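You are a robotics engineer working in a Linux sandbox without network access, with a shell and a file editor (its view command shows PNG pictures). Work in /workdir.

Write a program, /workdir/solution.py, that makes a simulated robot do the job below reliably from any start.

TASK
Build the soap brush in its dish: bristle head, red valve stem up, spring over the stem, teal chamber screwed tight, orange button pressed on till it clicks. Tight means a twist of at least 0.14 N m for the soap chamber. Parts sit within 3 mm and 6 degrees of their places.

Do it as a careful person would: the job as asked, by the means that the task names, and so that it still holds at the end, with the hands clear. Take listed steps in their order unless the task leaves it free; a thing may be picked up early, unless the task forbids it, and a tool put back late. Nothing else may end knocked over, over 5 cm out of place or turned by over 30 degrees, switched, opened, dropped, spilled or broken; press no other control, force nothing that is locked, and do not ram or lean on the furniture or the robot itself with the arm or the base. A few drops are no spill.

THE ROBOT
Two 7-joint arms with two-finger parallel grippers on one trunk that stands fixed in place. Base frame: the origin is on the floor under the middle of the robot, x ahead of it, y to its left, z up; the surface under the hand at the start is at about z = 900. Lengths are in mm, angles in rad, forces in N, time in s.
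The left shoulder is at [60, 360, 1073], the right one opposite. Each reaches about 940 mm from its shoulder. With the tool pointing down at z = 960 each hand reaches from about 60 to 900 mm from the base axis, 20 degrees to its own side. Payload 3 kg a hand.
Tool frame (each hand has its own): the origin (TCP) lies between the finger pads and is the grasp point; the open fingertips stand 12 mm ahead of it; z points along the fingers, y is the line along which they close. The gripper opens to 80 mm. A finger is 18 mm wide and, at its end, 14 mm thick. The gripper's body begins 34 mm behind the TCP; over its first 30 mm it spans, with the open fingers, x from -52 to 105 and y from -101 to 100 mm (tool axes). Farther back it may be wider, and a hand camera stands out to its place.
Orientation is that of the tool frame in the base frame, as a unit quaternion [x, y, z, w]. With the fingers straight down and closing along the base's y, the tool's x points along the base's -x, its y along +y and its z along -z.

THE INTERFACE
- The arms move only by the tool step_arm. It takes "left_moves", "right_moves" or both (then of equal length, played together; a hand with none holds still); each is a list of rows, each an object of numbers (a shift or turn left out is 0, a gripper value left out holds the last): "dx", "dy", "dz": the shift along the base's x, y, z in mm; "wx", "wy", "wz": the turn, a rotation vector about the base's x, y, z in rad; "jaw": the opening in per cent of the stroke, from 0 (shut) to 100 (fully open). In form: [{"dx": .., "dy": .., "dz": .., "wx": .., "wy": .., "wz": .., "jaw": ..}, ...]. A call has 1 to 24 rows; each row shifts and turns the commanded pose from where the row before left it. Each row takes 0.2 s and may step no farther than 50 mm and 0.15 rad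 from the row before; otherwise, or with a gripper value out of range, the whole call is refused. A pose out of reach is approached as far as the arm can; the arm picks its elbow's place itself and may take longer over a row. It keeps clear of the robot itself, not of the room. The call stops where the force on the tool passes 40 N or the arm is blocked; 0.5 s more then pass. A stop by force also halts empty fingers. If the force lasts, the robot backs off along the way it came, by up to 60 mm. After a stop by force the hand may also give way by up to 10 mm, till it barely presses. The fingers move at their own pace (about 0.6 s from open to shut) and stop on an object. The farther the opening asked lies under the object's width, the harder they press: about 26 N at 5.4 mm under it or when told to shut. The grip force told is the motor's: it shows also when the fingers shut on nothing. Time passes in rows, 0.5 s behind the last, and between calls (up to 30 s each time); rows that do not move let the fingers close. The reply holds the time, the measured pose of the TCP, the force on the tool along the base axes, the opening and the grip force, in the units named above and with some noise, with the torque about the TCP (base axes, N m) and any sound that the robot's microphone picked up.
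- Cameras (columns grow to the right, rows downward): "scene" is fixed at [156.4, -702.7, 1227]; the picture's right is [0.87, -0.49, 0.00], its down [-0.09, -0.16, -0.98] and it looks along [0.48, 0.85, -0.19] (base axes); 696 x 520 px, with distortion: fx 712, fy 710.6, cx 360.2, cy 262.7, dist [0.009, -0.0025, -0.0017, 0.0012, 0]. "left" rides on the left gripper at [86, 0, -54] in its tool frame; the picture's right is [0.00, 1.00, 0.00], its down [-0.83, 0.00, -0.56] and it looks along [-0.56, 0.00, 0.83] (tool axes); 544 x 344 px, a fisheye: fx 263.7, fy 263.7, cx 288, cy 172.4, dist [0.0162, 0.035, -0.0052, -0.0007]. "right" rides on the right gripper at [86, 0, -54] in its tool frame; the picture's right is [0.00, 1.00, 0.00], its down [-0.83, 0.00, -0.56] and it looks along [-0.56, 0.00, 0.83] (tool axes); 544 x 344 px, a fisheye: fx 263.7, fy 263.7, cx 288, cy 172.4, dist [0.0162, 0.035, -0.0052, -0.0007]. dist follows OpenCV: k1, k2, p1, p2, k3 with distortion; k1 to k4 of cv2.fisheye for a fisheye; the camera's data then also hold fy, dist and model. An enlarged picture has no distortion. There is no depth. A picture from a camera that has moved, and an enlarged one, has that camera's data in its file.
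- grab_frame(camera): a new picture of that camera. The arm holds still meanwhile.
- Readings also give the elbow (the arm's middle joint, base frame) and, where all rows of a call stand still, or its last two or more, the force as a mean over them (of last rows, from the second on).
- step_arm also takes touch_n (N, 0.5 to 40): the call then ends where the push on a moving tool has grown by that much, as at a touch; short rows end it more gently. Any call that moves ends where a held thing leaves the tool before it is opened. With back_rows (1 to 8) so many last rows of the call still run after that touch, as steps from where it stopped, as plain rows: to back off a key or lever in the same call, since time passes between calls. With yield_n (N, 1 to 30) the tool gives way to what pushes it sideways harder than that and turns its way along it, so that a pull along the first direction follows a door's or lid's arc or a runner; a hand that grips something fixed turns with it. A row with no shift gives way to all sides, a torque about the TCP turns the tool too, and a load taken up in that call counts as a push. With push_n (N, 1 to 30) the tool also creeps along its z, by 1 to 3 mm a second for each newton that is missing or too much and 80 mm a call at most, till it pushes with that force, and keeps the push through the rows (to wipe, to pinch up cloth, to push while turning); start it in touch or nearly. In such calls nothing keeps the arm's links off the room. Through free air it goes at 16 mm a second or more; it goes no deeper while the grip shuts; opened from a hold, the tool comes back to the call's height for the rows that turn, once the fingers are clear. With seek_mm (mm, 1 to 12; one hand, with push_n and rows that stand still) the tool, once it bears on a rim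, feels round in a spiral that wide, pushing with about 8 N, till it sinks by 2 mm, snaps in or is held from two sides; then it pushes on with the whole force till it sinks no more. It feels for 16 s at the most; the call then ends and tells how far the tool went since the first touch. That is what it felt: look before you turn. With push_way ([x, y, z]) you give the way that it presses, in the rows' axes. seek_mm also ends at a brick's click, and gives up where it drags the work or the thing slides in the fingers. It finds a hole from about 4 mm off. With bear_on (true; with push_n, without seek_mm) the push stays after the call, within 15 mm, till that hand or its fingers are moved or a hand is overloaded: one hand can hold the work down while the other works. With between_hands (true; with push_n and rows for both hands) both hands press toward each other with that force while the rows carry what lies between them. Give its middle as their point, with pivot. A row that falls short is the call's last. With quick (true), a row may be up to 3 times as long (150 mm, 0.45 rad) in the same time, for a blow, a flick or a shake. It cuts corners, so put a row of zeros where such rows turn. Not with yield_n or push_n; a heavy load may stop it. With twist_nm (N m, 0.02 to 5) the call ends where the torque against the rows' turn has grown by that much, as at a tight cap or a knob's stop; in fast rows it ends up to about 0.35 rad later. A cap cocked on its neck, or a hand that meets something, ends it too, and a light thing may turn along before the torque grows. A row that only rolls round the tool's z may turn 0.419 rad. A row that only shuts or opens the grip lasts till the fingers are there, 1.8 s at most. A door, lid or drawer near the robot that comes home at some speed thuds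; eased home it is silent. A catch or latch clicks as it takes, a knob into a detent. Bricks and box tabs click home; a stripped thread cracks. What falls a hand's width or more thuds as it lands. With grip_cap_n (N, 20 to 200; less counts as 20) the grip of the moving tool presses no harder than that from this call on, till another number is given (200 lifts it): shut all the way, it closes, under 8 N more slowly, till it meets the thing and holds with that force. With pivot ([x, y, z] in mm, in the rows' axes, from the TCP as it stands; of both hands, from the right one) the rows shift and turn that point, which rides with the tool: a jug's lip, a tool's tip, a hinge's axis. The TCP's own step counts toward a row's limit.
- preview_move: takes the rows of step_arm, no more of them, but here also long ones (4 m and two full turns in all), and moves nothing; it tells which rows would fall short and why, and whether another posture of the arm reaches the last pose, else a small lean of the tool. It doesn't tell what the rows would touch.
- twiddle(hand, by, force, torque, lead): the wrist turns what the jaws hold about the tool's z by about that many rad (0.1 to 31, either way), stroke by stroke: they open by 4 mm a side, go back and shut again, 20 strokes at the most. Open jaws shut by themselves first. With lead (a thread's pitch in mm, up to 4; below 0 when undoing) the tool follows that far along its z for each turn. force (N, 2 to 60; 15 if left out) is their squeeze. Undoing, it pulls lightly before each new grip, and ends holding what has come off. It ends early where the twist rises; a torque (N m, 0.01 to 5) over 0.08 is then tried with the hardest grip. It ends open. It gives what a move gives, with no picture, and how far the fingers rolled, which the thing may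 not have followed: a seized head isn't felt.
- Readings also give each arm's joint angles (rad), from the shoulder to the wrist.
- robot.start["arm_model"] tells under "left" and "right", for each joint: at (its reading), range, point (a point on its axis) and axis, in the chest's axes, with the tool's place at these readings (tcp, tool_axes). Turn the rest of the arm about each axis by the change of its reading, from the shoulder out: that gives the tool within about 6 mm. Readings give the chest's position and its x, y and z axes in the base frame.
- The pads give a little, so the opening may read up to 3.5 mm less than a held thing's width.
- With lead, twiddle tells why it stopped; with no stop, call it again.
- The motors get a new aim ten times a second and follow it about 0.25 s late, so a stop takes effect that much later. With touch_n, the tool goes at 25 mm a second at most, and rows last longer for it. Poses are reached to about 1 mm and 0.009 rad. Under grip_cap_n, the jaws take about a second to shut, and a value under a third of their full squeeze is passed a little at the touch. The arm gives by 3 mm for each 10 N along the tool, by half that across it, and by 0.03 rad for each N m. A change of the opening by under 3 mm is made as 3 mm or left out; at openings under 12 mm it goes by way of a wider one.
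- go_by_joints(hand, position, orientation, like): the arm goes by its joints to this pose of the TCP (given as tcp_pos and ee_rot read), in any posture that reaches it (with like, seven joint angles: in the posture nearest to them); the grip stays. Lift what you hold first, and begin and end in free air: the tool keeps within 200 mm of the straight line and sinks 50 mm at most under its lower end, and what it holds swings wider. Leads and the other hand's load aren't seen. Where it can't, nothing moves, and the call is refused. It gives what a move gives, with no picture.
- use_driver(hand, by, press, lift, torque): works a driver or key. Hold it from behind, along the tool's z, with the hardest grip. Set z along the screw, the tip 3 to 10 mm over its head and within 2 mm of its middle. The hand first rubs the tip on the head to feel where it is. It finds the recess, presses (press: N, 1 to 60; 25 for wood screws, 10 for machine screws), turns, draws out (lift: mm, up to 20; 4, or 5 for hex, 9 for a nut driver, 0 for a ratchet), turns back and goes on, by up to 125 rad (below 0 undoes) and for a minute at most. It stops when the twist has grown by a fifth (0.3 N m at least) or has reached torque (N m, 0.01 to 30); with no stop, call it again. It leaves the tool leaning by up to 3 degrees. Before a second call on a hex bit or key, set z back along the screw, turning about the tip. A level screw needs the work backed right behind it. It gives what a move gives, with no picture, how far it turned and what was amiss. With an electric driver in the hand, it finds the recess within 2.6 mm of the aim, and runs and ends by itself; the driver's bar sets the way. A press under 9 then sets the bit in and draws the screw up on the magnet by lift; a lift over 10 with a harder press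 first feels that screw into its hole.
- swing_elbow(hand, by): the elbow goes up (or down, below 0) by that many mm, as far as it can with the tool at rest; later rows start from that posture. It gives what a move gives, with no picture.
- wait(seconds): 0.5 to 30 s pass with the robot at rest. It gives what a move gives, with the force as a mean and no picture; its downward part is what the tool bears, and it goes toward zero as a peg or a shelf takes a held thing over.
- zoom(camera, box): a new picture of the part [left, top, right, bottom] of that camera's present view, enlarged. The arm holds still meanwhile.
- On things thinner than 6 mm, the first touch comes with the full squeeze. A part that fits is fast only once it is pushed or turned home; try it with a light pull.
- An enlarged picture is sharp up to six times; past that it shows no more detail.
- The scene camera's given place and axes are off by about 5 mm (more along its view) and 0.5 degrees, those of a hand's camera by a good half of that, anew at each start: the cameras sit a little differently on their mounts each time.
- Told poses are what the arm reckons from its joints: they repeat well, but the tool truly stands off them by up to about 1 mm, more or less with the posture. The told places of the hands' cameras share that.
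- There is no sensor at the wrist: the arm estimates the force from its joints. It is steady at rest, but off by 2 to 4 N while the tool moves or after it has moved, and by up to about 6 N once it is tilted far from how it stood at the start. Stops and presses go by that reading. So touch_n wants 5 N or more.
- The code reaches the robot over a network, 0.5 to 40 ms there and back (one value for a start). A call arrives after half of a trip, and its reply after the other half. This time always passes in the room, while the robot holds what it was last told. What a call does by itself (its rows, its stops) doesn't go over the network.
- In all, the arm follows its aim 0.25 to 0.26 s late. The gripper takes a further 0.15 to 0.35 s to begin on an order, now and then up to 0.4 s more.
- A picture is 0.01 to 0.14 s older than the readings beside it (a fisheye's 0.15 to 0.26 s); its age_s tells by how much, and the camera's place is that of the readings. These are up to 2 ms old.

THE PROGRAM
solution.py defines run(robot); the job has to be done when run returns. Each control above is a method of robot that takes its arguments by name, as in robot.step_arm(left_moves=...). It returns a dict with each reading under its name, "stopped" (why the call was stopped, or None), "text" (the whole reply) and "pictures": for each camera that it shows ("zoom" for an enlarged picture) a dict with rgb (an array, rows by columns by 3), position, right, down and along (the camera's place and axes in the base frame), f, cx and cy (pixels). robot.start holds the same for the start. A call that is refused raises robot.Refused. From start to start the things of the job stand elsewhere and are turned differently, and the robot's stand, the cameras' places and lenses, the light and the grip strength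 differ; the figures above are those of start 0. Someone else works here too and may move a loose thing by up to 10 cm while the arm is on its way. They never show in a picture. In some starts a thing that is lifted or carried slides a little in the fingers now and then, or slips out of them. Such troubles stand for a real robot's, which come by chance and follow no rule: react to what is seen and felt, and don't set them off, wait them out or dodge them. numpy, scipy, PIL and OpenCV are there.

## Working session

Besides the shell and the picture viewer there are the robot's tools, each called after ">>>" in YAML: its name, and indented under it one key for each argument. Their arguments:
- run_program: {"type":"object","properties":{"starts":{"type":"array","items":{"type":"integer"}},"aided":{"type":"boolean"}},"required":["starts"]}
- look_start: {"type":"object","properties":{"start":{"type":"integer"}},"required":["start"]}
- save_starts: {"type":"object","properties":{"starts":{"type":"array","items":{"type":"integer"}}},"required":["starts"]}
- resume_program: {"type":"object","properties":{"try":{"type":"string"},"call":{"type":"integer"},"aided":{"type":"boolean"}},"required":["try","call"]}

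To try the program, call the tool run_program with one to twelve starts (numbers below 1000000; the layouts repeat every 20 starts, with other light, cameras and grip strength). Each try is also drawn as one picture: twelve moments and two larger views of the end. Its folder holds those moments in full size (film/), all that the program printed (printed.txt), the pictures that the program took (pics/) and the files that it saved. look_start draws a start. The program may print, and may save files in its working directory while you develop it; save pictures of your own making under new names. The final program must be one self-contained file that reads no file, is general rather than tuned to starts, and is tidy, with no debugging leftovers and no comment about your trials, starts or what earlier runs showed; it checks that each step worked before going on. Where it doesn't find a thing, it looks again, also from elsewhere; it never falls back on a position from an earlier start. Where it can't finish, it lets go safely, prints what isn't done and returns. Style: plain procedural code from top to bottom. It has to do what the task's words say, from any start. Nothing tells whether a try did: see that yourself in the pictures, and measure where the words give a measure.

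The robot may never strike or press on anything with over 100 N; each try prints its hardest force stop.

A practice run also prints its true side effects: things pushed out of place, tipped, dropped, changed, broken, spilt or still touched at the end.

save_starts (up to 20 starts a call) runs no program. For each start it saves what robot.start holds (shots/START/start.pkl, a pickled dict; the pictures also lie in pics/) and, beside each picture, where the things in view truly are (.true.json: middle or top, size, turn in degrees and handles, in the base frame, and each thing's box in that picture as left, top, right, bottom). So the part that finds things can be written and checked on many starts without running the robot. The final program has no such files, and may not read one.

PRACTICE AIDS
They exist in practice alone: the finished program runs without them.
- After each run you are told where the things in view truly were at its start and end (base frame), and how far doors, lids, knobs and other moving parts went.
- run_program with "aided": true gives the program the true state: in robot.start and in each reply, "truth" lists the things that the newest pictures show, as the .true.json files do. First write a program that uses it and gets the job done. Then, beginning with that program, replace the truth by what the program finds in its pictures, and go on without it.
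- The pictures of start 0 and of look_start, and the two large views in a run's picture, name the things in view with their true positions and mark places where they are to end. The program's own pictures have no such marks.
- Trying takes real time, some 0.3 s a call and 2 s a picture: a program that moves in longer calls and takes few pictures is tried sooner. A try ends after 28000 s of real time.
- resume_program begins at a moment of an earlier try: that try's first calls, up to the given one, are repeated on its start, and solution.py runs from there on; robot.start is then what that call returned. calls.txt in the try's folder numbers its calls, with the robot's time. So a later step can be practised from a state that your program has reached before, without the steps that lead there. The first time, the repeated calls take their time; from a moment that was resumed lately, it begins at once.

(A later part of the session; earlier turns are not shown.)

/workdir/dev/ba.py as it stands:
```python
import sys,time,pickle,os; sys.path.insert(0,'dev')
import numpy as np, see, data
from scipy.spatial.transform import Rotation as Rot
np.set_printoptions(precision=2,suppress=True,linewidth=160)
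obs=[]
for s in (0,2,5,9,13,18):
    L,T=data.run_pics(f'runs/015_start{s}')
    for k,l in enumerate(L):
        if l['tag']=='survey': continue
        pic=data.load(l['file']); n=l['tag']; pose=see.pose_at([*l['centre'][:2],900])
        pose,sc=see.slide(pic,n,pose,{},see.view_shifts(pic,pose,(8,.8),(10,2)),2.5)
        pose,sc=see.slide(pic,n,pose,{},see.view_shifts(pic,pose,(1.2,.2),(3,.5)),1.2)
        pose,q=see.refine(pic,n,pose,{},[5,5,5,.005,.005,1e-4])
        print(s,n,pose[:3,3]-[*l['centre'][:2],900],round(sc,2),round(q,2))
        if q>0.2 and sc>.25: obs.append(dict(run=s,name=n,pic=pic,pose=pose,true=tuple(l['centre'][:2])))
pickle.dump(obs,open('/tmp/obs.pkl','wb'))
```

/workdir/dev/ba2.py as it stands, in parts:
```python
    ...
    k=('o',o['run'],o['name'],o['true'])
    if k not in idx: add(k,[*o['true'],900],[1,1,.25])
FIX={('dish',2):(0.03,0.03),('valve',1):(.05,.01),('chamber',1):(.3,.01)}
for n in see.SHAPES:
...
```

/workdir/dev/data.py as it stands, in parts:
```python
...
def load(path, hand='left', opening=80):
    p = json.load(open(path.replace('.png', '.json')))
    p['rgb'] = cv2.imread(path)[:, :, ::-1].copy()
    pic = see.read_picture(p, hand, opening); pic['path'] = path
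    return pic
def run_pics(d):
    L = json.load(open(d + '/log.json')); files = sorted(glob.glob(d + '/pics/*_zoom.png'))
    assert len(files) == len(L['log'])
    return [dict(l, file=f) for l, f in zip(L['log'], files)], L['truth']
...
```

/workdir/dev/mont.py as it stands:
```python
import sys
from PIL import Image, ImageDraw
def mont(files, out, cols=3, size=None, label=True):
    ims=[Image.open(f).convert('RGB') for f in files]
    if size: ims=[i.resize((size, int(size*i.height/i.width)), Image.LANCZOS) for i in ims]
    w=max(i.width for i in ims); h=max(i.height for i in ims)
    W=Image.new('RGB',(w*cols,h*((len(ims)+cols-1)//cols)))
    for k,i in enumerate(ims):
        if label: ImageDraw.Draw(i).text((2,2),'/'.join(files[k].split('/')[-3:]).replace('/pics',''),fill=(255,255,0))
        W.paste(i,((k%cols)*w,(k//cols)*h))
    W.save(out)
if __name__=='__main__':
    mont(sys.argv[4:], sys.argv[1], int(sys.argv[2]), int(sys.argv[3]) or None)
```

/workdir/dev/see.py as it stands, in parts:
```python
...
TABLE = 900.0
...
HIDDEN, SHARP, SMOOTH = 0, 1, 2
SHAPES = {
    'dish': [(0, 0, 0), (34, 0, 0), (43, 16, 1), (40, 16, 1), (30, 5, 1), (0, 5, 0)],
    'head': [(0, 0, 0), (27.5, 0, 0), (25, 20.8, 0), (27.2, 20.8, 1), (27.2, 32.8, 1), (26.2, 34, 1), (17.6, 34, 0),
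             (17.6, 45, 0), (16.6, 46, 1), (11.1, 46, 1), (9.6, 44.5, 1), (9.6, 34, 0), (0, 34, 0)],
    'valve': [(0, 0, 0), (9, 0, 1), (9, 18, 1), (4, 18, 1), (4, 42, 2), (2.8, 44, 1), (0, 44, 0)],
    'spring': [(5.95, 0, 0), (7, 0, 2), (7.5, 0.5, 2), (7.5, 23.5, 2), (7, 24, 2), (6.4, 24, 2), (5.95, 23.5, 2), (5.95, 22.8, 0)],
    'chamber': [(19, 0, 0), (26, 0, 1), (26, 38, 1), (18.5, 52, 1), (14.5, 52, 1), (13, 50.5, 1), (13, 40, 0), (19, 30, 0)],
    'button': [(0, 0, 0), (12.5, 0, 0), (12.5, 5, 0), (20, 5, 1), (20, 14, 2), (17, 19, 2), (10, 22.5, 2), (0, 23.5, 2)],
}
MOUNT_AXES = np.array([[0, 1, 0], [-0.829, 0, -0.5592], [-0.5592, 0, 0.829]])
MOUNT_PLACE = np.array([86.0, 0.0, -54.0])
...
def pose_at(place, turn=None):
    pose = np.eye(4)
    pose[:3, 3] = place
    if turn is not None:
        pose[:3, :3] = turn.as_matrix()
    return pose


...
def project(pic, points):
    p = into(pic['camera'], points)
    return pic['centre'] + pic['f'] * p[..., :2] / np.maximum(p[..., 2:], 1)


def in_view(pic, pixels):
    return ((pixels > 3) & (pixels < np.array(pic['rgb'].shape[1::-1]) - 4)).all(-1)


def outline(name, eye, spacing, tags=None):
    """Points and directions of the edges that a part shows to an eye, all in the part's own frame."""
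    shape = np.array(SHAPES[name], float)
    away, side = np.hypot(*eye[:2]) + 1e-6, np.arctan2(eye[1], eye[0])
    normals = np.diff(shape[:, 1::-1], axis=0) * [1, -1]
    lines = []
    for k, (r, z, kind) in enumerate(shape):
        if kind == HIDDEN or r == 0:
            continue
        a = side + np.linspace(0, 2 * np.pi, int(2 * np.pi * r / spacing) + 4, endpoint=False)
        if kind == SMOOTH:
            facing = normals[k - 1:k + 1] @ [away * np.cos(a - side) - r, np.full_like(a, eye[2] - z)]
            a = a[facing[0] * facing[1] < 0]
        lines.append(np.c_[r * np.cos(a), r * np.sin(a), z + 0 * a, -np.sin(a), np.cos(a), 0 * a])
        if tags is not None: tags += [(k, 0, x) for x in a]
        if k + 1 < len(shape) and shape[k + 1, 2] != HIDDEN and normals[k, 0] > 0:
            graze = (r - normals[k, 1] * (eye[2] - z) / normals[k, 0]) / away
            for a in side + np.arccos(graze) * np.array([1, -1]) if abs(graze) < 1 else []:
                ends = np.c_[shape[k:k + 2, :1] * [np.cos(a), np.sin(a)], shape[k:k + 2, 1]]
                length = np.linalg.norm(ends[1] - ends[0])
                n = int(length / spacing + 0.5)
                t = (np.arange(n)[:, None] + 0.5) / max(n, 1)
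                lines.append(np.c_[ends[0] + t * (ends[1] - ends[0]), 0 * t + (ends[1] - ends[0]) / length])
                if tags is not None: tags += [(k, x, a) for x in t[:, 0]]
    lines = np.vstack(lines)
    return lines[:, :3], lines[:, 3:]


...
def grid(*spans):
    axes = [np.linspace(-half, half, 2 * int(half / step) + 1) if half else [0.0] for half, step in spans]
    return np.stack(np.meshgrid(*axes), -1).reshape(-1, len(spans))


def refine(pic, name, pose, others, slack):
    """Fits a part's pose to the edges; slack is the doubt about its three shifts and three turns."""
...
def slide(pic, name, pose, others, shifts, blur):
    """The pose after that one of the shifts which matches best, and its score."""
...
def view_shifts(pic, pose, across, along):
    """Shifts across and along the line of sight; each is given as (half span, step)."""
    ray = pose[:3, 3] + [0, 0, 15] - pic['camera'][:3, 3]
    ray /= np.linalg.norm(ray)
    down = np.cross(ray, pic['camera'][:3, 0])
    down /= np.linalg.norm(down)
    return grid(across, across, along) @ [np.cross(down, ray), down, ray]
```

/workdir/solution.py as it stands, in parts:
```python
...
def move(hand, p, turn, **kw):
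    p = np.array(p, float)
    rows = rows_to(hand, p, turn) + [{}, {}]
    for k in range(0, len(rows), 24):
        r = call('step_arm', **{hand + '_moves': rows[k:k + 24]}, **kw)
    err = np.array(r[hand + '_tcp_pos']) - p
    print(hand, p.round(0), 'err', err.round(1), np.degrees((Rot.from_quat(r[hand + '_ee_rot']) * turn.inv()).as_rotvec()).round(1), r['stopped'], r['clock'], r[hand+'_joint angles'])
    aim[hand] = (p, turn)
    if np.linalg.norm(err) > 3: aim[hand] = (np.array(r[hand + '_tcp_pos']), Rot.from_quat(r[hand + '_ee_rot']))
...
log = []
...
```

View /tmp/a.png

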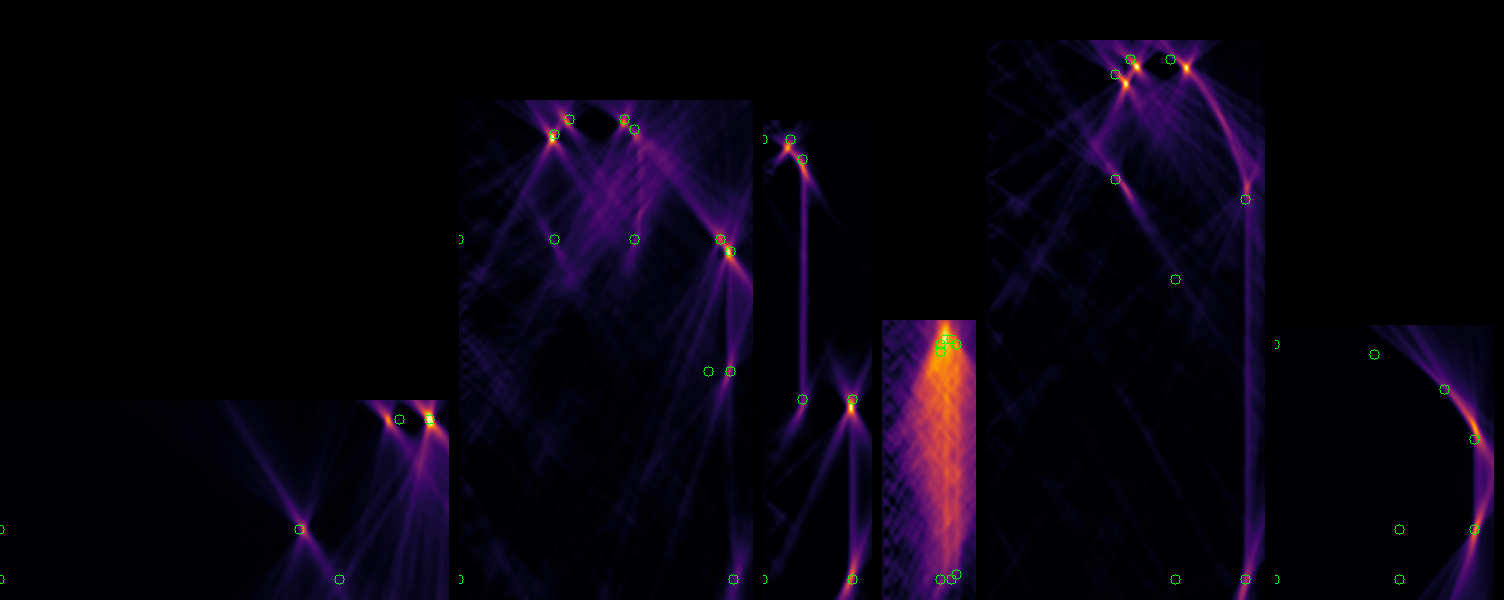

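```bash
cd /workdir && python3 - <<'EOF'
import re
s=open('dev/see.py').read()
a=s.index("SHAPES = {"); b=s.index("MOUNT_AXES")
s=s[:a]+'''SHAPES = {
    'dish': [(0, 0, 0), (34, 0, 0), (43, 16, 1), (39, 16, 1), (30.5, 5, 1), (0, 5, 0)],
    'head': [(0, 0, 0), (27.9, 0, 0), (25, 21, 0), (27, 21, 1), (27, 33, 1), (26.1, 34.2, 1), (17.8, 34.2, 0),
             (17.8, 44.6, 1), (16.5, 46, 1), (10.9, 46, 1), (9.4, 44.4, 1), (9.4, 34, 0), (0, 34, 0)],
    'valve': [(0, 0, 0), (8, 0, 0), (8.85, 0.9, 1), (8.85, 18, 1), (3.95, 18, 1), (4, 42, 2), (2.5, 44, 1), (0, 44, 0)],
    'spring': [(5.95, 0, 0), (7, 0, 2), (7.5, 0.5, 2), (7.5, 23.5, 2), (7, 24, 2), (6.4, 24, 2), (5.95, 23.5, 2), (5.95, 22.8, 0)],
    'chamber': [(19, 0, 0), (25.9, 0, 1), (26, 39.9, 1), (23.6, 46.5, 2), (20, 52, 1), (15, 52, 1), (14, 50.3, 1), (14, 40, 0), (19, 30, 0)],
    'button': [(0, 0, 0), (13, 0, 0), (13, 5, 0), (20, 5.5, 1), (20, 15, 2), (17.3, 19, 2), (10, 22.5, 2), (0, 23.5, 2)],
}
'''+s[b:]
open('dev/see.py','w').write(s)
s=open('dev/ba2.py').read()
s=s.replace("FIX={('dish',2):(0.03,0.03),('valve',1):(.05,.01),('chamber',1):(.3,.01)}","FIX={('dish',2):(0.3,0.01),('valve',6):(.3,.01),('chamber',4):(.3,.01),('head',8):(.3,.01)}").replace("[1,1,.25]","[1,1,.15]")
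open('dev/ba2.py','w').write(s)
EOF
python3 dev/ba.py >/dev/null; python3 dev/ba2.py dish,head,valve,chamber,button dish,head,valve,chamber,button
```

```text
3 {'dish': array([0.62, 0.41]), 'head': array([0.58, 0.85]), 'valve': array([0.72, 0.56]), 'button': array([0.91, 0.46]), 'chamber': array([0.7 , 0.69])}
7 {'dish': array([0.56, 0.37]), 'head': array([0.47, 0.63]), 'valve': array([0.61, 0.49]), 'button': array([0.81, 0.43]), 'chamber': array([0.58, 0.57])}
11 {'dish': array([0.56, 0.36]), 'head': array([0.47, 0.6 ]), 'valve': array([0.61, 0.49]), 'button': array([0.81, 0.42]), 'chamber': array([0.58, 0.57])}
0 [-2.05 -0.71  5.07] [ 0.04 -0.05 -0.25]
2 [-2.69 -1.72 -1.1 ] [-0.13  0.18 -0.17]
5 [-2.21  0.55 -4.99] [-0.26  0.27  0.1 ]
9 [-1.89 -2.66  1.38] [ 0.11 -0.24  0.27]
13 [-2.03 -4.38 -0.14] [-0.04 -0.06 -0.01]
18 [ 1.28  1.01 -0.84] [-0.21 -0.04 -0.05]
0 dish [-0.05  0.06 -0.07] | 0 head [-0.34  0.06  0.05] | 0 valve [-0.43  0.03  0.11] | 0 button [-0.4  -0.08 -0.08] | 2 dish [-0.41  0.4  -0.09] | 2 head [-0.36  0.53  0.07] | 2 valve [-0.35  0.3   0.02] | 5 dish [-1.02 -0.23  0.13] | 5 dish [-0.46 -0.74 -0.18] | 5 head [-0.76 -0.7   0.06] | 5 valve [-0.74 -0.12 -0.09] | 5 chamber [-0.46 -0.22 -0.  ] | 5 button [-0.41 -0.76  0.07] | 9 dish [ 0.16  0.07 -0.06] | 9 head [-0.05 -0.24 -0.03] | 9 head [-0.35 -0.4   0.22] | 9 valve [ 0.15  0.33 -0.2 ] | 9 chamber [-0.02  0.37 -0.11] | 9 button [ 0.46 -0.29  0.17] | 13 dish [-0.04  0.19 -0.02] | 13 head [-0.22  0.22  0.03] | 13 valve [ 0.69  0.75 -0.03] | 13 chamber [0.09 0.71 0.  ] | 13 button [0.3  0.32 0.04] | 18 dish [ 0.08 -0.57 -0.13] | 18 head [-0.33 -0.33  0.14] | 18 valve [-0.07 -0.27  0.14] | 18 button [-0.63 -0.25 -0.13] | 
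dish [(0.0, 0.0, 0), (34.0, 0.0, 0), (43.12, 16.0, 1), (38.97, 15.94, 1), (30.48, 4.98, 1), (0.0, 5.0, 0)]
head [(0.0, 0.0, 0), (27.9, 0.0, 0), (25.0, 21.0, 0), (27.05, 20.94, 1), (27.05, 32.98, 1), (26.2, 34.29, 1), (17.8, 34.2, 0), (17.75, 44.55, 1), (16.54, 46.0, 1), (10.85, 46.09, 1), (9.4, 44.43, 1), (9.4, 34.0, 0), (0.0, 34.0, 0)]
valve [(0.0, 0.0, 0), (8.0, 0.0, 0), (8.82, 0.82, 1), (8.87, 17.97, 1), (3.94, 17.87, 1), (4.08, 41.85, 2), (2.53, 44.0, 1), (0.0, 44.0, 0)]
chamber [(19.0, 0.0, 0), (25.94, 0.27, 1), (26.08, 39.91, 1), (23.55, 46.9, 2), (20.05, 52.0, 1), (15.12, 52.09, 1), (14.0, 50.43, 1), (14.0, 40.0, 0), (19.0, 30.0, 0)]
button [(0.0, 0.0, 0), (13.0, 0.0, 0), (13.0, 5.0, 0), (20.06, 5.88, 1), (20.05, 15.93, 2), (16.13, 20.89, 2), (10.0, 22.5, 2), (0.0, 23.5, 2)]
```

```bash
cd /workdir && python3 - <<'EOF'
s=open('dev/see.py').read()
a=s.index("SHAPES = {"); b=s.index("MOUNT_AXES")
s=s[:a]+'''SHAPES = {
    'dish': [(0, 0, 0), (34, 0, 0), (43.1, 16, 1), (39, 16, 1), (30.5, 5, 1), (0, 5, 0)],
    'head': [(0, 0, 0), (27.9, 0, 0), (25, 21, 0), (27.05, 21, 1), (27.05, 33, 1), (26.2, 34.3, 1), (17.75, 34.3, 0),
             (17.75, 44.55, 1), (16.55, 46, 1), (10.85, 46, 1), (9.4, 44.4, 1), (9.4, 34, 0), (0, 34, 0)],
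    'valve': [(0, 0, 0), (8, 0, 0), (8.85, 0.85, 1), (8.85, 18, 1), (4, 18, 1), (4.05, 41.9, 2), (2.5, 44, 1), (0, 44, 0)],
    'spring': [(5.95, 0, 0), (7, 0, 2), (7.5, 0.5, 2), (7.5, 23.5, 2), (7, 24, 2), (6.4, 24, 2), (5.95, 23.5, 2), (5.95, 22.8, 0)],
    'chamber': [(19, 0, 0), (25.95, 0.2, 1), (26.05, 39.9, 1), (23.55, 46.9, 2), (20.05, 52, 1), (15.1, 52, 1), (14, 50.4, 1),
                (14, 40, 0), (19, 30, 0)],
    'button': [(0, 0, 0), (13, 0, 0), (13, 5.9, 0), (20.05, 5.9, 1), (20.05, 15.9, 2), (16.1, 20.9, 2), (9, 23, 2), (0, 23.5, 2)],
}
'''+s[b:]
s+='''

def tint(pic, name):
    """Where the picture has the part's colour (for the spring: its dense, sharp edges), from 0 to 1."""
    r, g, b = np.moveaxis(cv2.blur(pic['rgb'], (3, 3)).astype(np.float32) + 5, 2, 0)
    if name == 'spring':
        return np.minimum(cv2.blur(abs(pic['field']).astype(np.float32), (15, 15)) * 4, 1)
    if name == 'valve':
        mask = (r > 1.35 * g) & (r > 1.3 * b) & (g < 1.5 * b)
    elif name == 'button':
        mask = (r > 1.1 * g) & (g > 1.25 * b)
    elif name == 'chamber':
        mask = (g > 1.4 * r) & (b > 1.4 * r)
    else:
        mask = (g > 60) & (r > 0.65 * g) & (r < 1.2 * g) & (b > 0.7 * g)
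    return cv2.blur(mask.astype(np.float32), (7, 7))


def tint_at(pic, name, points):
    if name not in pic['blurred']:
        pic['blurred'][name] = tint(pic, name)
    pixels = project(pic, points)
    shown = in_view(pic, pixels)
    u, v = np.moveaxis((pixels * shown[..., None]).astype(int), -1, 0)
    return pic['blurred'][name][v, u] * shown


MIDDLE = dict(dish=5, head=30, valve=12, spring=12, chamber=20, button=12)


def spot(pic, name, others):
    """The likeliest places of a part standing on the counter, anywhere in the picture: (quality, pose), best first."""
    eye = pic['camera'][:3, 3]
    places = np.c_[grid((520, 1.5), (520, 1.5), (0, 1))] + [eye[0], eye[1], TABLE]
    places = places[np.linalg.norm(places - eye, axis=1) < 520]
    places = places[tint_at(pic, name, places + [0, 0, MIDDLE[name]]) > 0.5]
    tiles = np.round(places[:, :2] / 40) @ [1000, 1]
    found = []
    for tile in np.unique(tiles):
        chosen = places[tiles == tile]
        found.append(slide(pic, name, pose_at(chosen.mean(0)), others, chosen - chosen.mean(0), 2.0))
    best = []
    for pose, score in sorted(found, key=lambda f: -f[1])[:5]:
        pose, score2 = slide(pic, name, pose, others, view_shifts(pic, pose, (2, 0.4), (8, 2)), 1.2)
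        pose, quality = refine(pic, name, pose, others, [3, 3, 3, 1e-4, 1e-4, 1e-4])
        best.append((quality, pose, score, score2))
    return sorted(best, key=lambda f: -f[0])
'''
open('dev/see.py','w').write(s)
EOF
cat > dev/t2.py <<'EOF'
import sys,time; sys.path.insert(0,'dev')
import numpy as np, see, data, json, pickle
np.set_printoptions(precision=1,suppress=True)
names = dict(dish='brush dish', head='bristle head', valve='brush valve', spring='valve spring', chamber='soap chamber', button='push button')
R={}
for s in sys.argv[1:]:
    L,T=data.run_pics('runs/015_start'+s); tt=0
    T0={}
    for c in ('left','right','scene'):
        for t in json.load(open(f'shots/{s}/pics/000_{c}.true.json'))['things']: T0[t['name']]=t.get('centre')
    for k,l in enumerate(L):
        if l['tag']!='survey': continue
        pic=data.load(l['file'])
        for n in see.SHAPES:
            t0=time.time(); B=see.spot(pic,n,{}); tt+=time.time()-t0; got=False
            for q,p,s1,s2 in B:
                ok=min(np.hypot(*(p[:2,3]-c[:2])) for c in (T[n],T0[names[n]]))<9
                if ok and got: continue
                got|=ok
                near=min(np.hypot(*(p[:2,3]-c[:2])) for c in (T[n],T0[names[n]]))<40
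                if ok or not near: R.setdefault((n,ok),[]).append((round(float(q),2),round(float(s1),2),round(float(s2),2),s+':'+l['file'][-12:-9],tuple(p[:2,3].astype(int).tolist())))
            px=see.project(pic,np.array(T[n],float))
            if not got and (px>30).all() and (px<514).all(): print('missed',s,l['file'],n,px)
    print(s,'time',tt)
for n in see.SHAPES:
    print(n,'true ',[(a[0],a[2]) for a in sorted(R.get((n,True),[]))]); print(n,'false',sorted(R.get((n,False),[]))[::-1][:6])
EOF
python3 dev/t2.py 0 2 5 9 13 18; python3 dev/mont.py /tmp/a.png 5 360 $(ls runs/015_start18/pics/*zoom.png | head -9) $(ls runs/015_start5/pics/*zoom.png | head -6)
```

```text
missed 0 runs/015_start0/pics/007_zoom.png button [ 34.7 486.2]
0 time 25.27072310447693
missed 2 runs/015_start2/pics/007_zoom.png head [ 74.8 502.7]
missed 2 runs/015_start2/pics/014_zoom.png spring [365.5 335.6]
missed 2 runs/015_start2/pics/024_zoom.png head [468.1 505. ]
2 time 22.589897632598877
5 time 24.73380947113037
missed 9 runs/015_start9/pics/009_zoom.png head [219.7 131.5]
missed 9 runs/015_start9/pics/012_zoom.png spring [456.  409.9]
missed 9 runs/015_start9/pics/014_zoom.png spring [226.4 228.8]
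9 time 23.63549256324768
missed 13 runs/015_start13/pics/005_zoom.png button [ 36.3 500.6]
missed 13 runs/015_start13/pics/012_zoom.png spring [411.4 388.9]
missed 13 runs/015_start13/pics/022_zoom.png spring [411.3 493.7]
13 time 20.776354789733887
missed 18 runs/015_start18/pics/007_zoom.png button [ 55.2 466.2]
18 time 21.147023677825928
dish true  [(0.35, 0.35), (0.4, 0.44), (0.4, 0.41), (0.41, 0.46), (0.42, 0.41), (0.44, 0.46), (0.45, 0.48), (0.46, 0.49), (0.5, 0.53), (0.52, 0.5), (0.53, 0.22), (0.53, 0.56), (0.54, 0.56), (0.55, 0.56), (0.58, 0.61), (0.59, 0.37), (0.6, 0.63), (0.63, 0.65)]
dish false [(0.39, 0.4, 0.4, '5:026', (998, 4)), (0.37, 0.44, 0.39, '13:009', (1010, 25)), (0.33, 0.19, 0.33, '13:016', (1032, -94)), (0.28, 0.34, 0.37, '18:014', (862, -61)), (0.28, 0.25, 0.38, '18:014', (864, -62)), (0.26, 0.32, 0.31, '9:007', (590, 338))]
head true  [(0.37, 0.43), (0.46, 0.49), (0.47, 0.51), (0.48, 0.51), (0.48, 0.51), (0.48, 0.53), (0.48, 0.55), (0.49, 0.55), (0.52, 0.54), (0.52, 0.57), (0.56, 0.59), (0.57, 0.62)]
head false [(0.35, 0.47, 0.44, '5:026', (956, -15)), (0.35, 0.46, 0.44, '5:026', (956, -16)), (0.32, 0.4, 0.36, '2:014', (695, -114)), (0.3, 0.39, 0.38, '13:009', (951, 53)), (0.3, 0.39, 0.32, '0:014', (653, -185)), (0.27, 0.41, 0.31, '9:014', (592, -77))]
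valve true  [(0.01, 0.01), (0.49, 0.51), (0.5, 0.47), (0.5, 0.52), (0.51, 0.55), (0.52, 0.59), (0.55, 0.53), (0.57, 0.6), (0.59, 0.6), (0.6, 0.58), (0.61, 0.66), (0.63, 0.64), (0.65, 0.68), (0.66, 0.67), (0.66, 0.69), (0.67, 0.75), (0.68, 0.67), (0.68, 0.7), (0.69, 0.73)]
valve false [(0.21, 0.13, 0.15, '13:005', (578, 62)), (0.21, 0.11, 0.13, '13:005', (577, 63)), (0.18, 0.22, 0.37, '5:026', (973, 15)), (0.18, 0.14, 0.17, '18:007', (658, 18)), (0.17, 0.24, 0.16, '13:016', (1068, 29)), (0.17, 0.2, 0.19, '13:016', (981, 50))]
spring true  [(0.33, 0.36), (0.34, 0.3), (0.36, 0.38), (0.36, 0.34), (0.5, 0.58), (0.52, 0.55), (0.57, 0.61), (0.59, 0.63), (0.6, 0.6), (0.68, 0.58), (0.7, 0.51), (0.71, 0.73), (0.72, 0.79), (0.75, 0.73), (0.75, 0.78), (0.79, 0.75)]
spring false [(0.61, 0.53, 0.66, '5:022', (603, -101)), (0.56, 0.67, 0.65, '5:022', (601, -93)), (0.48, 0.42, 0.5, '0:005', (626, 123)), (0.46, 0.47, 0.51, '5:024', (465, -237)), (0.43, 0.47, 0.45, '5:009', (943, 56)), (0.43, 0.45, 0.45, '5:009', (943, 56))]
chamber true  [(0.11, 0.13), (0.14, 0.17), (0.29, 0.24), (0.36, 0.2), (0.38, 0.4), (0.48, 0.49), (0.48, 0.54), (0.49, 0.25), (0.51, 0.57), (0.54, 0.59), (0.55, 0.59), (0.55, 0.59), (0.58, 0.63), (0.58, 0.62), (0.59, 0.28), (0.61, 0.56), (0.61, 0.41), (0.61, 0.67), (0.61, 0.64), (0.62, 0.65), (0.62, 0.69), (0.64, 0.68), (0.65, 0.69), (0.66, 0.63)]
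chamber false [(0.38, 0.57, 0.44, '5:022', (542, -37)), (0.35, 0.19, 0.31, '2:024', (750, -68)), (0.29, 0.35, 0.28, '13:012', (624, -76)), (0.28, 0.33, 0.27, '9:005', (534, -28)), (0.27, 0.18, 0.26, '5:012', (560, -112)), (0.21, 0.29, 0.3, '5:026', (1012, -226))]
button true  [(0.11, 0.12), (0.55, 0.15), (0.74, 0.17), (0.77, 0.74), (0.78, 0.81), (0.79, 0.79), (0.81, 0.14), (0.84, 0.82), (0.84, 0.85), (0.84, 0.87), (0.85, 0.84), (0.86, 0.9), (0.87, 0.86), (0.87, 0.87), (0.87, 0.88), (0.88, 0.87), (0.91, 0.9), (0.93, 0.89), (0.93, 0.91)]
button false [(0.16, 0.09, 0.13, '18:014', (830, -43)), (0.14, 0.18, 0.17, '18:026', (917, -322)), (0.14, 0.12, 0.15, '5:016', (989, -147)), (0.14, 0.12, 0.15, '5:016', (985, -145)), (0.14, 0.1, 0.14, '5:016', (978, -141)), (0.13, 0.23, 0.18, '13:016', (881, -56))]
```

View /tmp/a.png

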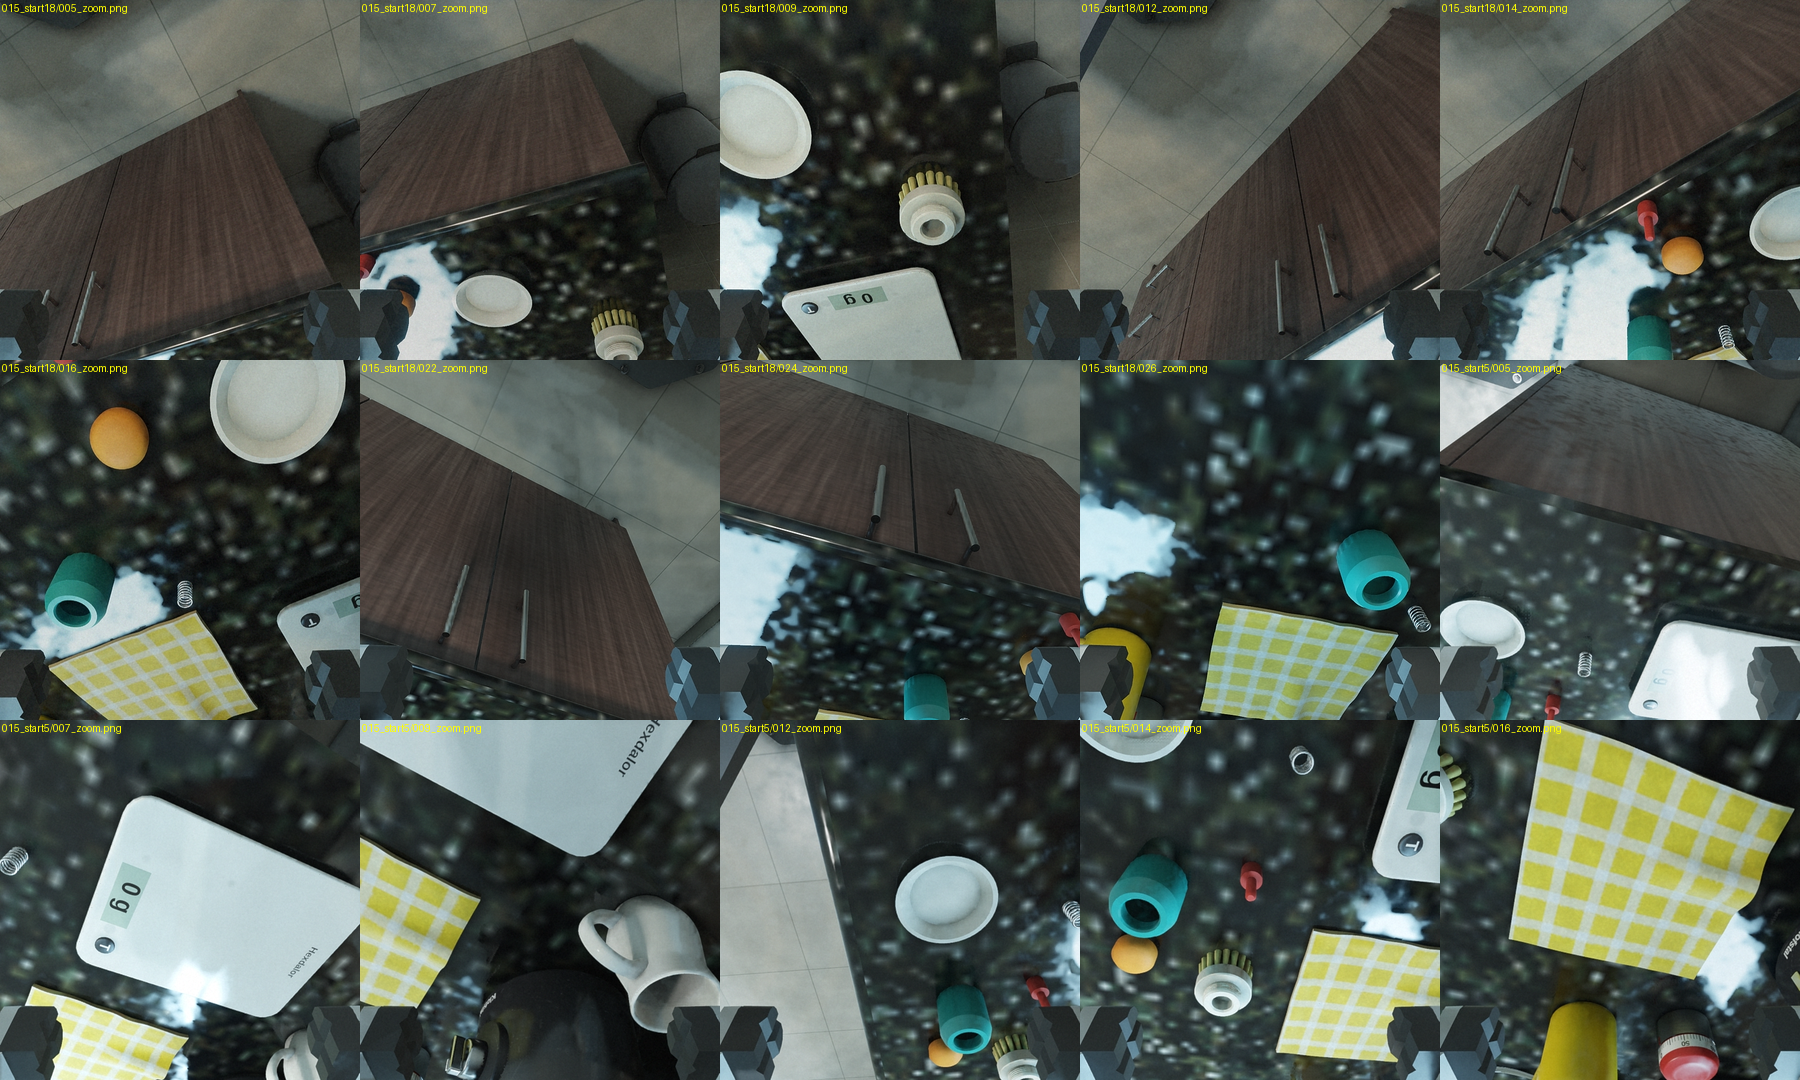

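```bash
cd /workdir && python3 - <<'EOF'
import pickle, json, numpy as np
np.set_printoptions(precision=0,suppress=True,linewidth=200)
s=pickle.load(open('shots/1/start.pkl','rb'))
print(s.keys()); m=s['arm_model']
print({k:v for k,v in m.items() if k not in('left','right')}); print(m['left'])
names = dict(dish='brush dish', head='bristle head', valve='brush valve', spring='valve spring', chamber='soap chamber', button='push button')
for k in range(20):
    T={}
    for c in ('left','right','scene'):
        for t in json.load(open(f'shots/{k}/pics/000_{c}.true.json'))['things']: T[t['name']]=t.get('centre')
    P=np.array([T[n][:2] for n in names.values()]); s=pickle.load(open(f'shots/{k}/start.pkl','rb'))
    print(k,'d',np.hypot(*(P-P[0]).T)[1:],'L',np.hypot(*(P-[60,360]).T),'R',np.hypot(*(P-[60,-360]).T),'mean',P.mean(0),np.array(s['left_tcp_pos']),np.array(s['right_tcp_pos']))
EOF
```

```text
dict_keys(['stopped', 'text', 'clock', 'left_tcp_pos', 'left_ee_rot', 'left_ft_force', 'left_wrist_torque', 'left_opening', 'left_grip_force', 'left_joint angles', 'left_elbow', 'right_tcp_pos', 'right_ee_rot', 'right_ft_force', 'right_wrist_torque', 'right_opening', 'right_grip_force', 'right_joint angles', 'right_elbow', 'chest position', 'chest axes', 'pictures', 'arm_model'])
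{}
{'at': [0.27524, -0.45361, 0.10804, 2.26352, 0.04643, 1.33064, 0.35919], 'range': [[-2.86234, 2.86234], [-1.72788, 1.72788], [-2.86234, 2.86234], [0.10472, 3.03687], [-2.86234, 2.86234], [-0.57596, 3.12414], [-3.64774, 2.07694]], 'point': [[60.0, 360.0, 0.0], [60.0, 360.0, 0.0], [-73.3, 397.6, 284.0], [-4.7, 369.0, 320.0], [361.1, 226.7, 308.3], [361.1, 226.7, 308.3], [443.4, 195.9, 201.2]], 'axis': [[0.0, 0.0, -1.0], [0.2718, 0.9623, 0.0], [0.4217, -0.1191, -0.8989], [0.3635, 0.9304, 0.0472], [-0.9085, 0.3428, 0.2389], [0.3535, 0.9354, 0.0022], [0.0003, -0.0025, 1.0]], 'slides': [False, False, False, False, False, False, False], 'tcp': [443.4, 196.1, 101.2], 'tool_axes': [[-1.0, 0.0021, 0.0003], [0.0021, 1.0, 0.0025], [-0.0003, 0.0025, -1.0]]}
0 d [134. 240.  83. 174. 115.] L [638. 626. 719. 697. 793. 741.] R [620. 738. 858. 588. 613. 711.] mean [646. -10.] [ 519.  153. 1153.] [ 544. -272. 1177.]
1 d [111.  99. 185. 227. 116.] L [477. 366. 538. 654. 690. 591.] R [565. 578. 652. 659. 528. 562.] mean [495.  24.] [ 443.  196. 1174.] [ 554. -239. 1166.]
2 d [138. 115. 133. 244. 225.] L [670. 738. 609. 665. 779. 856.] R [804. 738. 690. 685. 672. 807.] mean [686.  11.] [ 514.  267. 1162.] [ 600. -148. 1220.]
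3 d [199. 176. 133. 105. 142.] L [516. 714. 465. 639. 620. 536.] R [543. 616. 700. 618. 543. 684.] mean [531.  28.] [ 581.  239. 1241.] [ 570. -158. 1137.]
4 d [199. 120. 160. 176. 108.] L [651. 589. 561. 750. 827. 628.] R [635. 781. 679. 793. 723. 723.] mean [647.  49.] [ 631.  196. 1178.] [ 501. -200. 1166.]
5 d [246. 149. 115. 141. 215.] L [474. 711. 598. 509. 615. 689.] R [505. 620. 602. 617. 529. 531.] mean [513. -30.] [ 457.  160. 1237.] [ 473. -213. 1240.]
6 d [120. 118.  79. 179. 216.] L [522. 504. 615. 511. 686. 733.] R [617. 725. 568. 537. 595. 737.] mean [548.  28.] [ 457.  242. 1178.] [ 553. -220. 1186.]
7 d [135. 236. 201. 142. 111.] L [558. 431. 372. 735. 665. 580.] R [459. 515. 611. 593. 571. 570.] mean [472. -12.] [ 445.  194. 1151.] [ 492. -269. 1197.]
8 d [285. 164. 241. 115. 163.] L [691. 446. 527. 609. 681. 548.] R [585. 660. 546. 759. 686. 617.] mean [548.  48.] [ 560.  199. 1175.] [ 538. -253. 1225.]
9 d [112. 156. 106. 148. 111.] L [610. 561. 761. 592. 681. 714.] R [691. 762. 729. 586. 598. 772.] mean [620.  34.] [ 568.  240. 1195.] [ 517. -212. 1152.]
10 d [130. 106. 189. 160. 234.] L [491. 379. 387. 603. 466. 676.] R [509. 581. 505. 680. 664. 692.] mean [467.  76.] [ 461.  294. 1161.] [ 504. -145. 1150.]
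11 d [120. 214. 195. 104. 128.] L [494. 391. 703. 686. 598. 583.] R [521. 480. 505. 596. 520. 627.] mean [477. -33.] [ 572.  167. 1191.] [ 479. -310. 1245.]
12 d [195.  87. 116. 180. 117.] L [561. 438. 476. 676. 713. 617.] R [509. 646. 525. 554. 644. 622.] mean [510.  -2.] [ 442.  199. 1224.] [ 573. -345. 1202.]
13 d [111. 113. 171. 228. 201.] L [439. 333. 552. 525. 653. 580.] R [629. 652. 647. 485. 600. 501.] mean [464.  51.] [ 422.  239. 1227.] [ 477.  -88. 1200.]
14 d [296. 221. 134. 137. 126.] L [725. 443. 518. 613. 695. 599.] R [537. 574. 562. 571. 647. 507.] mean [511. -32.] [ 466.  136. 1174.] [ 487. -296. 1155.]
15 d [132. 135. 114. 130. 103.] L [454. 353. 340. 494. 580. 542.] R [578. 658. 522. 470. 631. 530.] mean [413.  72.] [ 423.  350. 1244.] [ 609. -164. 1209.]
16 d [185.  70. 172. 172.  88.] L [483. 653. 478. 653. 636. 571.] R [520. 462. 590. 568. 624. 519.] mean [488. -27.] [ 479.  269. 1223.] [ 576. -200. 1194.]
17 d [109. 101. 206. 118. 133.] L [510. 408. 412. 714. 620. 515.] R [532. 573. 512. 608. 592. 664.] mean [473.  32.] [ 497.  179. 1150.] [ 482. -229. 1142.]
18 d [155. 136. 178. 217. 108.] L [684. 748. 657. 849. 842. 710.] R [786. 937. 655. 828. 751. 708.] mean [725.  32.] [ 557.  210. 1139.] [ 608. -173. 1192.]
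19 d [156. 174. 119. 127. 106.] L [540. 391. 383. 589. 655. 642.] R [552. 515. 615. 669. 637. 542.] mean [480.  37.] [ 471.  213. 1156.] [ 567. -209. 1201.]
```

```bash
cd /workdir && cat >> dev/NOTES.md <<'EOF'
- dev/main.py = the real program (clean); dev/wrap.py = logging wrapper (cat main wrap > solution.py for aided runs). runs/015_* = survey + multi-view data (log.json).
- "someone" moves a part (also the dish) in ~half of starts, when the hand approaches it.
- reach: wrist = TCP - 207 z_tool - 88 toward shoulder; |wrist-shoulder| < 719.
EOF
cat > dev/main.py <<'EOF'
"""Builds the soap brush in its dish: head, valve, spring, chamber (screwed tight) and button.

Every part is round, so it is found and measured by fitting its known outline to the sharp edges in
enlarged pictures of the hands' cameras. Lengths are in mm; a pose is a 4 x 4 matrix whose origin is
the middle of the part's foot and whose z is the part's axis.
"""
import cv2
import numpy as np
from scipy.spatial import cKDTree
from scipy.spatial.transform import Rotation as Rot

TABLE = 900.0
UP = np.array([0.0, 0.0, 1.0])
SIDE = {'left': 1, 'right': -1}
MOUNT_AXES = np.array([[0, 1, 0], [-0.829, 0, -0.5592], [-0.5592, 0, 0.829]])
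MOUNT_PLACE = np.array([86.0, 0.0, -54.0])

# Profiles as (radius, height over the foot, kind of edge), from the foot outward and up.
HIDDEN, SHARP, SMOOTH = 0, 1, 2
SHAPES = {
    'dish': [(0, 0, 0), (34, 0, 0), (43.1, 16, 1), (39, 16, 1), (30.5, 5, 1), (0, 5, 0)],
    'head': [(0, 0, 0), (27.9, 0, 0), (25, 21, 0), (27.05, 21, 1), (27.05, 33, 1), (26.2, 34.3, 1),
             (17.75, 34.3, 0), (17.75, 44.55, 1), (16.55, 46, 1), (10.85, 46, 1), (9.4, 44.4, 1), (9.4, 34, 0),
             (0, 34, 0)],
    'valve': [(0, 0, 0), (8, 0, 0), (8.85, 0.85, 1), (8.85, 18, 1), (4, 18, 1), (4.05, 41.9, 2), (2.5, 44, 1),
              (0, 44, 0)],
    'spring': [(5.95, 0, 0), (7, 0, 2), (7.5, 0.5, 2), (7.5, 23.5, 2), (7, 24, 2), (6.4, 24, 2), (5.95, 23.5, 2),
               (5.95, 22.8, 0)],
    'chamber': [(19, 0, 0), (25.95, 0.2, 1), (26.05, 39.9, 1), (23.55, 46.9, 2), (20.05, 52, 1), (15.1, 52, 1),
                (14, 50.4, 1), (14, 40, 0), (19, 30, 0)],
    'button': [(0, 0, 0), (13, 0, 0), (13, 5.9, 0), (20.05, 5.9, 1), (20.05, 15.9, 2), (16.1, 20.9, 2), (9, 23, 2),
               (0, 23.5, 2)],
}
RADIUS = {name: max(r for r, _, _ in shape) for name, shape in SHAPES.items()}
HEIGHT = {name: max(z for _, z, _ in shape) for name, shape in SHAPES.items()}
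GOOD_FIT = dict(dish=0.33, head=0.33, valve=0.38, spring=0.42, chamber=0.36, button=0.5)
TINT_HEIGHT = dict(dish=5, head=30, valve=12, spring=12, chamber=20, button=12)

# For each part: what it goes on, its foot's height over the counter there, and how it is gripped.
BASE = dict(head='dish', valve='head', spring='valve', chamber='head', button='chamber')
SEAT = dict(head=5, valve=39, spring=57, chamber=45, button=86)
GRIP_HEIGHT = dict(head=33, valve=35, spring=21, chamber=32, button=19)
GRIP_WIDTH = dict(head=54, valve=8, spring=15, chamber=52, button=40)
OPENING = dict(head=76, valve=32, spring=32, chamber=74, button=60)
THREAD_TURNS, THREAD_PITCH = 2, 3.0

now = {}        # the latest readings
aim = {}        # each hand's commanded pose
offsets = {}    # how far each hand's camera sits from its told place, in tool axes
places = {}     # each part's pose where it was last seen
views = {}      # the picture in which it was last seen
built = []      # the parts that sit in the dish
sounds = []


class Trouble(Exception):
    """A step did not work out and has to be tried anew."""


# ---------------------------------------------------------------- geometry

def pose_at(place, turn=None):
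    pose = np.eye(4)
    pose[:3, 3] = place
    if turn is not None:
        pose[:3, :3] = turn.as_matrix()
    return pose


def turn_of(pose):
    return Rot.from_matrix(pose[:3, :3])


def into(pose, points):
    return (points - pose[:3, 3]) @ pose[:3, :3]


def out_of(pose, points):
    return points @ pose[:3, :3].T + pose[:3, 3]


def nudged(pose, change, height=0.0):
    """The pose shifted, and turned about the point at that height on its axis, in the base's axes."""
    middle = out_of(pose, height * UP)
    return pose_at(middle + change[:3], Rot.from_rotvec(change[3:])) @ pose_at(-middle) @ pose


def apart(a, b):
    return np.hypot(*(a[:2, 3] - b[:2, 3]))


def tilt_of(pose):
    return np.degrees(np.arccos(np.clip(pose[2, 2], -1, 1)))


def grid(*spans):
    """All points of a regular grid; each of its axes is given as (half span, step)."""
    axes = [np.linspace(-half, half, 2 * int(half / step) + 1) for half, step in spans]
    return np.stack(np.meshgrid(*axes), -1).reshape(-1, len(spans))


def solid_table(shape):
    table = np.zeros((560, 460), np.uint8)
    corners = np.array([(r, z) for r, z, _ in shape]) * 10 + [0, 10]
    cv2.fillPoly(table, [corners.round().astype(np.int32)], 1)
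    return cv2.erode(table, np.ones((3, 3), np.uint8)).astype(bool)


SOLIDS = {name: solid_table(shape) for name, shape in SHAPES.items()}
MOUNT = pose_at(MOUNT_PLACE, Rot.from_matrix(MOUNT_AXES.T))


def inside(name, pose, points):
    p = into(pose, points)
    r = np.minimum(np.hypot(p[..., 0], p[..., 1]) * 10, 459).astype(int)
    return SOLIDS[name][np.clip(p[..., 2] * 10 + 10, 0, 559).astype(int), r]


def skin(name, pose, margin=0.0):
    """Points all over a part, or that far out from it."""
    a = np.linspace(0, 2 * np.pi, 16, endpoint=False)
    rings = [np.c_[(r + margin) * np.cos(a), (r + margin) * np.sin(a), z + 0 * a] for r, z, _ in SHAPES[name]]
    return out_of(pose, np.vstack(rings))


def hand_gaps(tool, opening, points):
    """How far each point lies from the fingers, their links, the gripper's body and its camera."""
    p = into(tool, points)
    p[..., 1] = abs(p[..., 1])
    jaw = opening / 2
    boxes = [((-9, jaw + 0.8, -12), (9, jaw + 15, 12)), ((-11, jaw + 4, -34), (11, jaw + 36, -12)),
             ((-52, -1, -200), (35, 101, -34)), ((35, -1, -90), (105, 32, -38))]
    return np.min([np.maximum(low - p, p - high).max(-1) for low, high in boxes], axis=0)


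# ---------------------------------------------------------------- seeing

def read_picture(raw, hand):
    """A picture with its sharp edges and with the poses of its camera and tool."""
    image = np.sqrt(raw['rgb'].astype(np.float32) + 6)
    slopes = []
    for width in (0.9, 2.5):
        soft = cv2.GaussianBlur(image, (0, 0), width)
        slopes.append((cv2.Sobel(soft, cv2.CV_32F, 1, 0) + 1j * cv2.Sobel(soft, cv2.CV_32F, 0, 1)) / 8)
    fine, coarse = (np.linalg.norm(s, axis=2).astype(np.float32) for s in slopes)
    angle = np.angle((slopes[0] ** 2).sum(2)).astype(np.float32)
    v, u = np.indices(fine.shape, np.float32)
    du, dv = np.cos(angle / 2), np.sin(angle / 2)
    ahead, behind = (cv2.remap(fine, u + k * du, v + k * dv, cv2.INTER_LINEAR) for k in (1, -1))
    sharp = np.maximum(fine - 1.25 * coarse, 0)
    grain = 3 * np.percentile(fine, 20) + 0.02
    weight = ((fine >= ahead) & (fine > behind)) * sharp ** 2 / (sharp ** 2 + grain ** 2)
    weight[:3] = weight[-3:] = weight[:, :3] = weight[:, -3:] = 0
    strong = weight > 0.3
    shift = (ahead - behind)[strong] / (2 * (2 * fine - ahead - behind)[strong])
    edges = np.c_[u[strong] + shift * du[strong], v[strong] + shift * dv[strong],
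                  3 * np.cos(angle[strong]), 3 * np.sin(angle[strong])]
    told = pose_at(raw['position'], Rot.from_matrix(np.array([raw['right'], raw['down'], raw['along']]).T))
    tool = told @ np.linalg.inv(MOUNT)
    return dict(rgb=raw['rgb'], f=raw['f'], centre=np.array([raw['cx'], raw['cy']]), tool=tool,
                camera=tool @ pose_at(offsets.get(hand, 0)) @ MOUNT, opening=now[hand + '_opening'],
                field=np.dstack([weight * np.cos(angle), weight * np.sin(angle)]).astype(np.float32),
                edges=edges, weights=weight[strong], tree=cKDTree(edges), cache={})


def project(pic, points):
    p = into(pic['camera'], points)
    return pic['centre'] + pic['f'] * p[..., :2] / np.maximum(p[..., 2:], 1)


def in_view(pic, pixels):
    return ((pixels > 3) & (pixels < np.array(pic['rgb'].shape[1::-1]) - 4)).all(-1)


def values_at(pic, image, points):
    pixels = project(pic, points)
    shown = in_view(pic, pixels)
    u, v = np.moveaxis((pixels * shown[..., None]).astype(int), -1, 0)
    return image[v, u] * shown


def tint(pic, name):
    """Where the picture has the part's colour (for the spring: its dense, sharp edges), from 0 to 1."""
    if name not in pic['cache']:
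        r, g, b = np.moveaxis(cv2.blur(pic['rgb'], (3, 3)).astype(np.float32) + 5, 2, 0)
        if name == 'spring':
            mask = cv2.blur(np.linalg.norm(pic['field'], axis=2), (15, 15)) > 0.11
        elif name == 'valve':
            mask = (r > 1.35 * g) & (r > 1.3 * b) & (g < 1.5 * b)
        elif name == 'button':
            mask = (r > 1.1 * g) & (g > 1.25 * b)
        elif name == 'chamber':
            mask = (g > 1.4 * r) & (b > 1.4 * r)
        else:
            mask = (g > 60) & (r > 0.65 * g) & (r < 1.2 * g) & (b > 0.7 * g)
        pic['cache'][name] = cv2.blur(mask.astype(np.float32), (7, 7))
    return pic['cache'][name]


def outline(name, eye, spacing):
    """Points and directions of the edges that a part shows to an eye, all in the part's own frame."""
    shape = np.array(SHAPES[name], float)
    away, side = np.hypot(*eye[:2]) + 1e-6, np.arctan2(eye[1], eye[0])
    normals = np.diff(shape[:, 1::-1], axis=0) * [1, -1]
    lines = []
    for k, (r, z, kind) in enumerate(shape):
        if kind == HIDDEN or r == 0:
            continue
        a = side + np.linspace(0, 2 * np.pi, int(2 * np.pi * r / spacing) + 4, endpoint=False)
        if kind == SMOOTH:
            facing = normals[k - 1:k + 1] @ [away * np.cos(a - side) - r, np.full_like(a, eye[2] - z)]
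            a = a[facing[0] * facing[1] < 0]
        lines.append(np.c_[r * np.cos(a), r * np.sin(a), z + 0 * a, -np.sin(a), np.cos(a), 0 * a])
        if shape[k + 1, 2] == HIDDEN or normals[k, 0] <= 0:
            continue
        graze = (r - normals[k, 1] * (eye[2] - z) / normals[k, 0]) / away
        if abs(graze) < 1:
            for a in side + np.arccos(graze) * np.array([1, -1]):
                start, end = np.c_[shape[k:k + 2, :1] * [np.cos(a), np.sin(a)], shape[k:k + 2, 1]]
                length = np.linalg.norm(end - start)
                count = int(length / spacing + 0.5)
                t = (np.arange(count)[:, None] + 0.5) / max(count, 1)
                lines.append(np.c_[start + t * (end - start), 0 * t + (end - start) / length])
    lines = np.vstack(lines)
    return lines[:, :3], lines[:, 3:]


def seen_outline(pic, name, pose, spacing):
    """The points of a part's outline that nothing hides, and the outline's normals in the picture."""
    eye = pic['camera'][:3, 3]
    points, ways = outline(name, into(pose, eye), spacing)
    points, ways = out_of(pose, points), ways @ pose[:3, :3].T
    rays = (eye - points) / np.linalg.norm(eye - points, axis=1, keepdims=True)
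    trail = points[:, None] + np.r_[np.arange(0.7, 6, 0.6), np.arange(6, 80, 2.0)][:, None] * rays[:, None]
    hidden = np.zeros(trail.shape[:2], bool)
    for other, other_pose in {**places, name: pose}.items():
        if np.linalg.norm(other_pose[:3, 3] - pose[:3, 3]) < 130:
            hidden |= inside(other, other_pose, trail)
    trail = points[:, None] + np.linspace(0.01, 0.8, 40)[:, None] * (eye - points)[:, None]
    behind_hand = (hand_gaps(pic['tool'], pic['opening'], trail) < 0) & (into(pic['tool'], trail)[..., 0] < 35)
    pixels = project(pic, points)
    seen = ~hidden.any(1) & ~behind_hand.any(1) & in_view(pic, pixels)
    along = project(pic, points + 0.01 * ways) - pixels
    normals = along[:, ::-1] * [1, -1] / (np.linalg.norm(along, axis=1, keepdims=True) + 1e-12)
    return points[seen], normals[seen]


def doubled(normals):
    """Directions with their angles doubled, so that opposite ones are alike."""
    return np.c_[normals[:, 0] ** 2 - normals[:, 1] ** 2, 2 * normals[:, 0] * normals[:, 1]]


def slide(pic, name, pose, shifts, blur):
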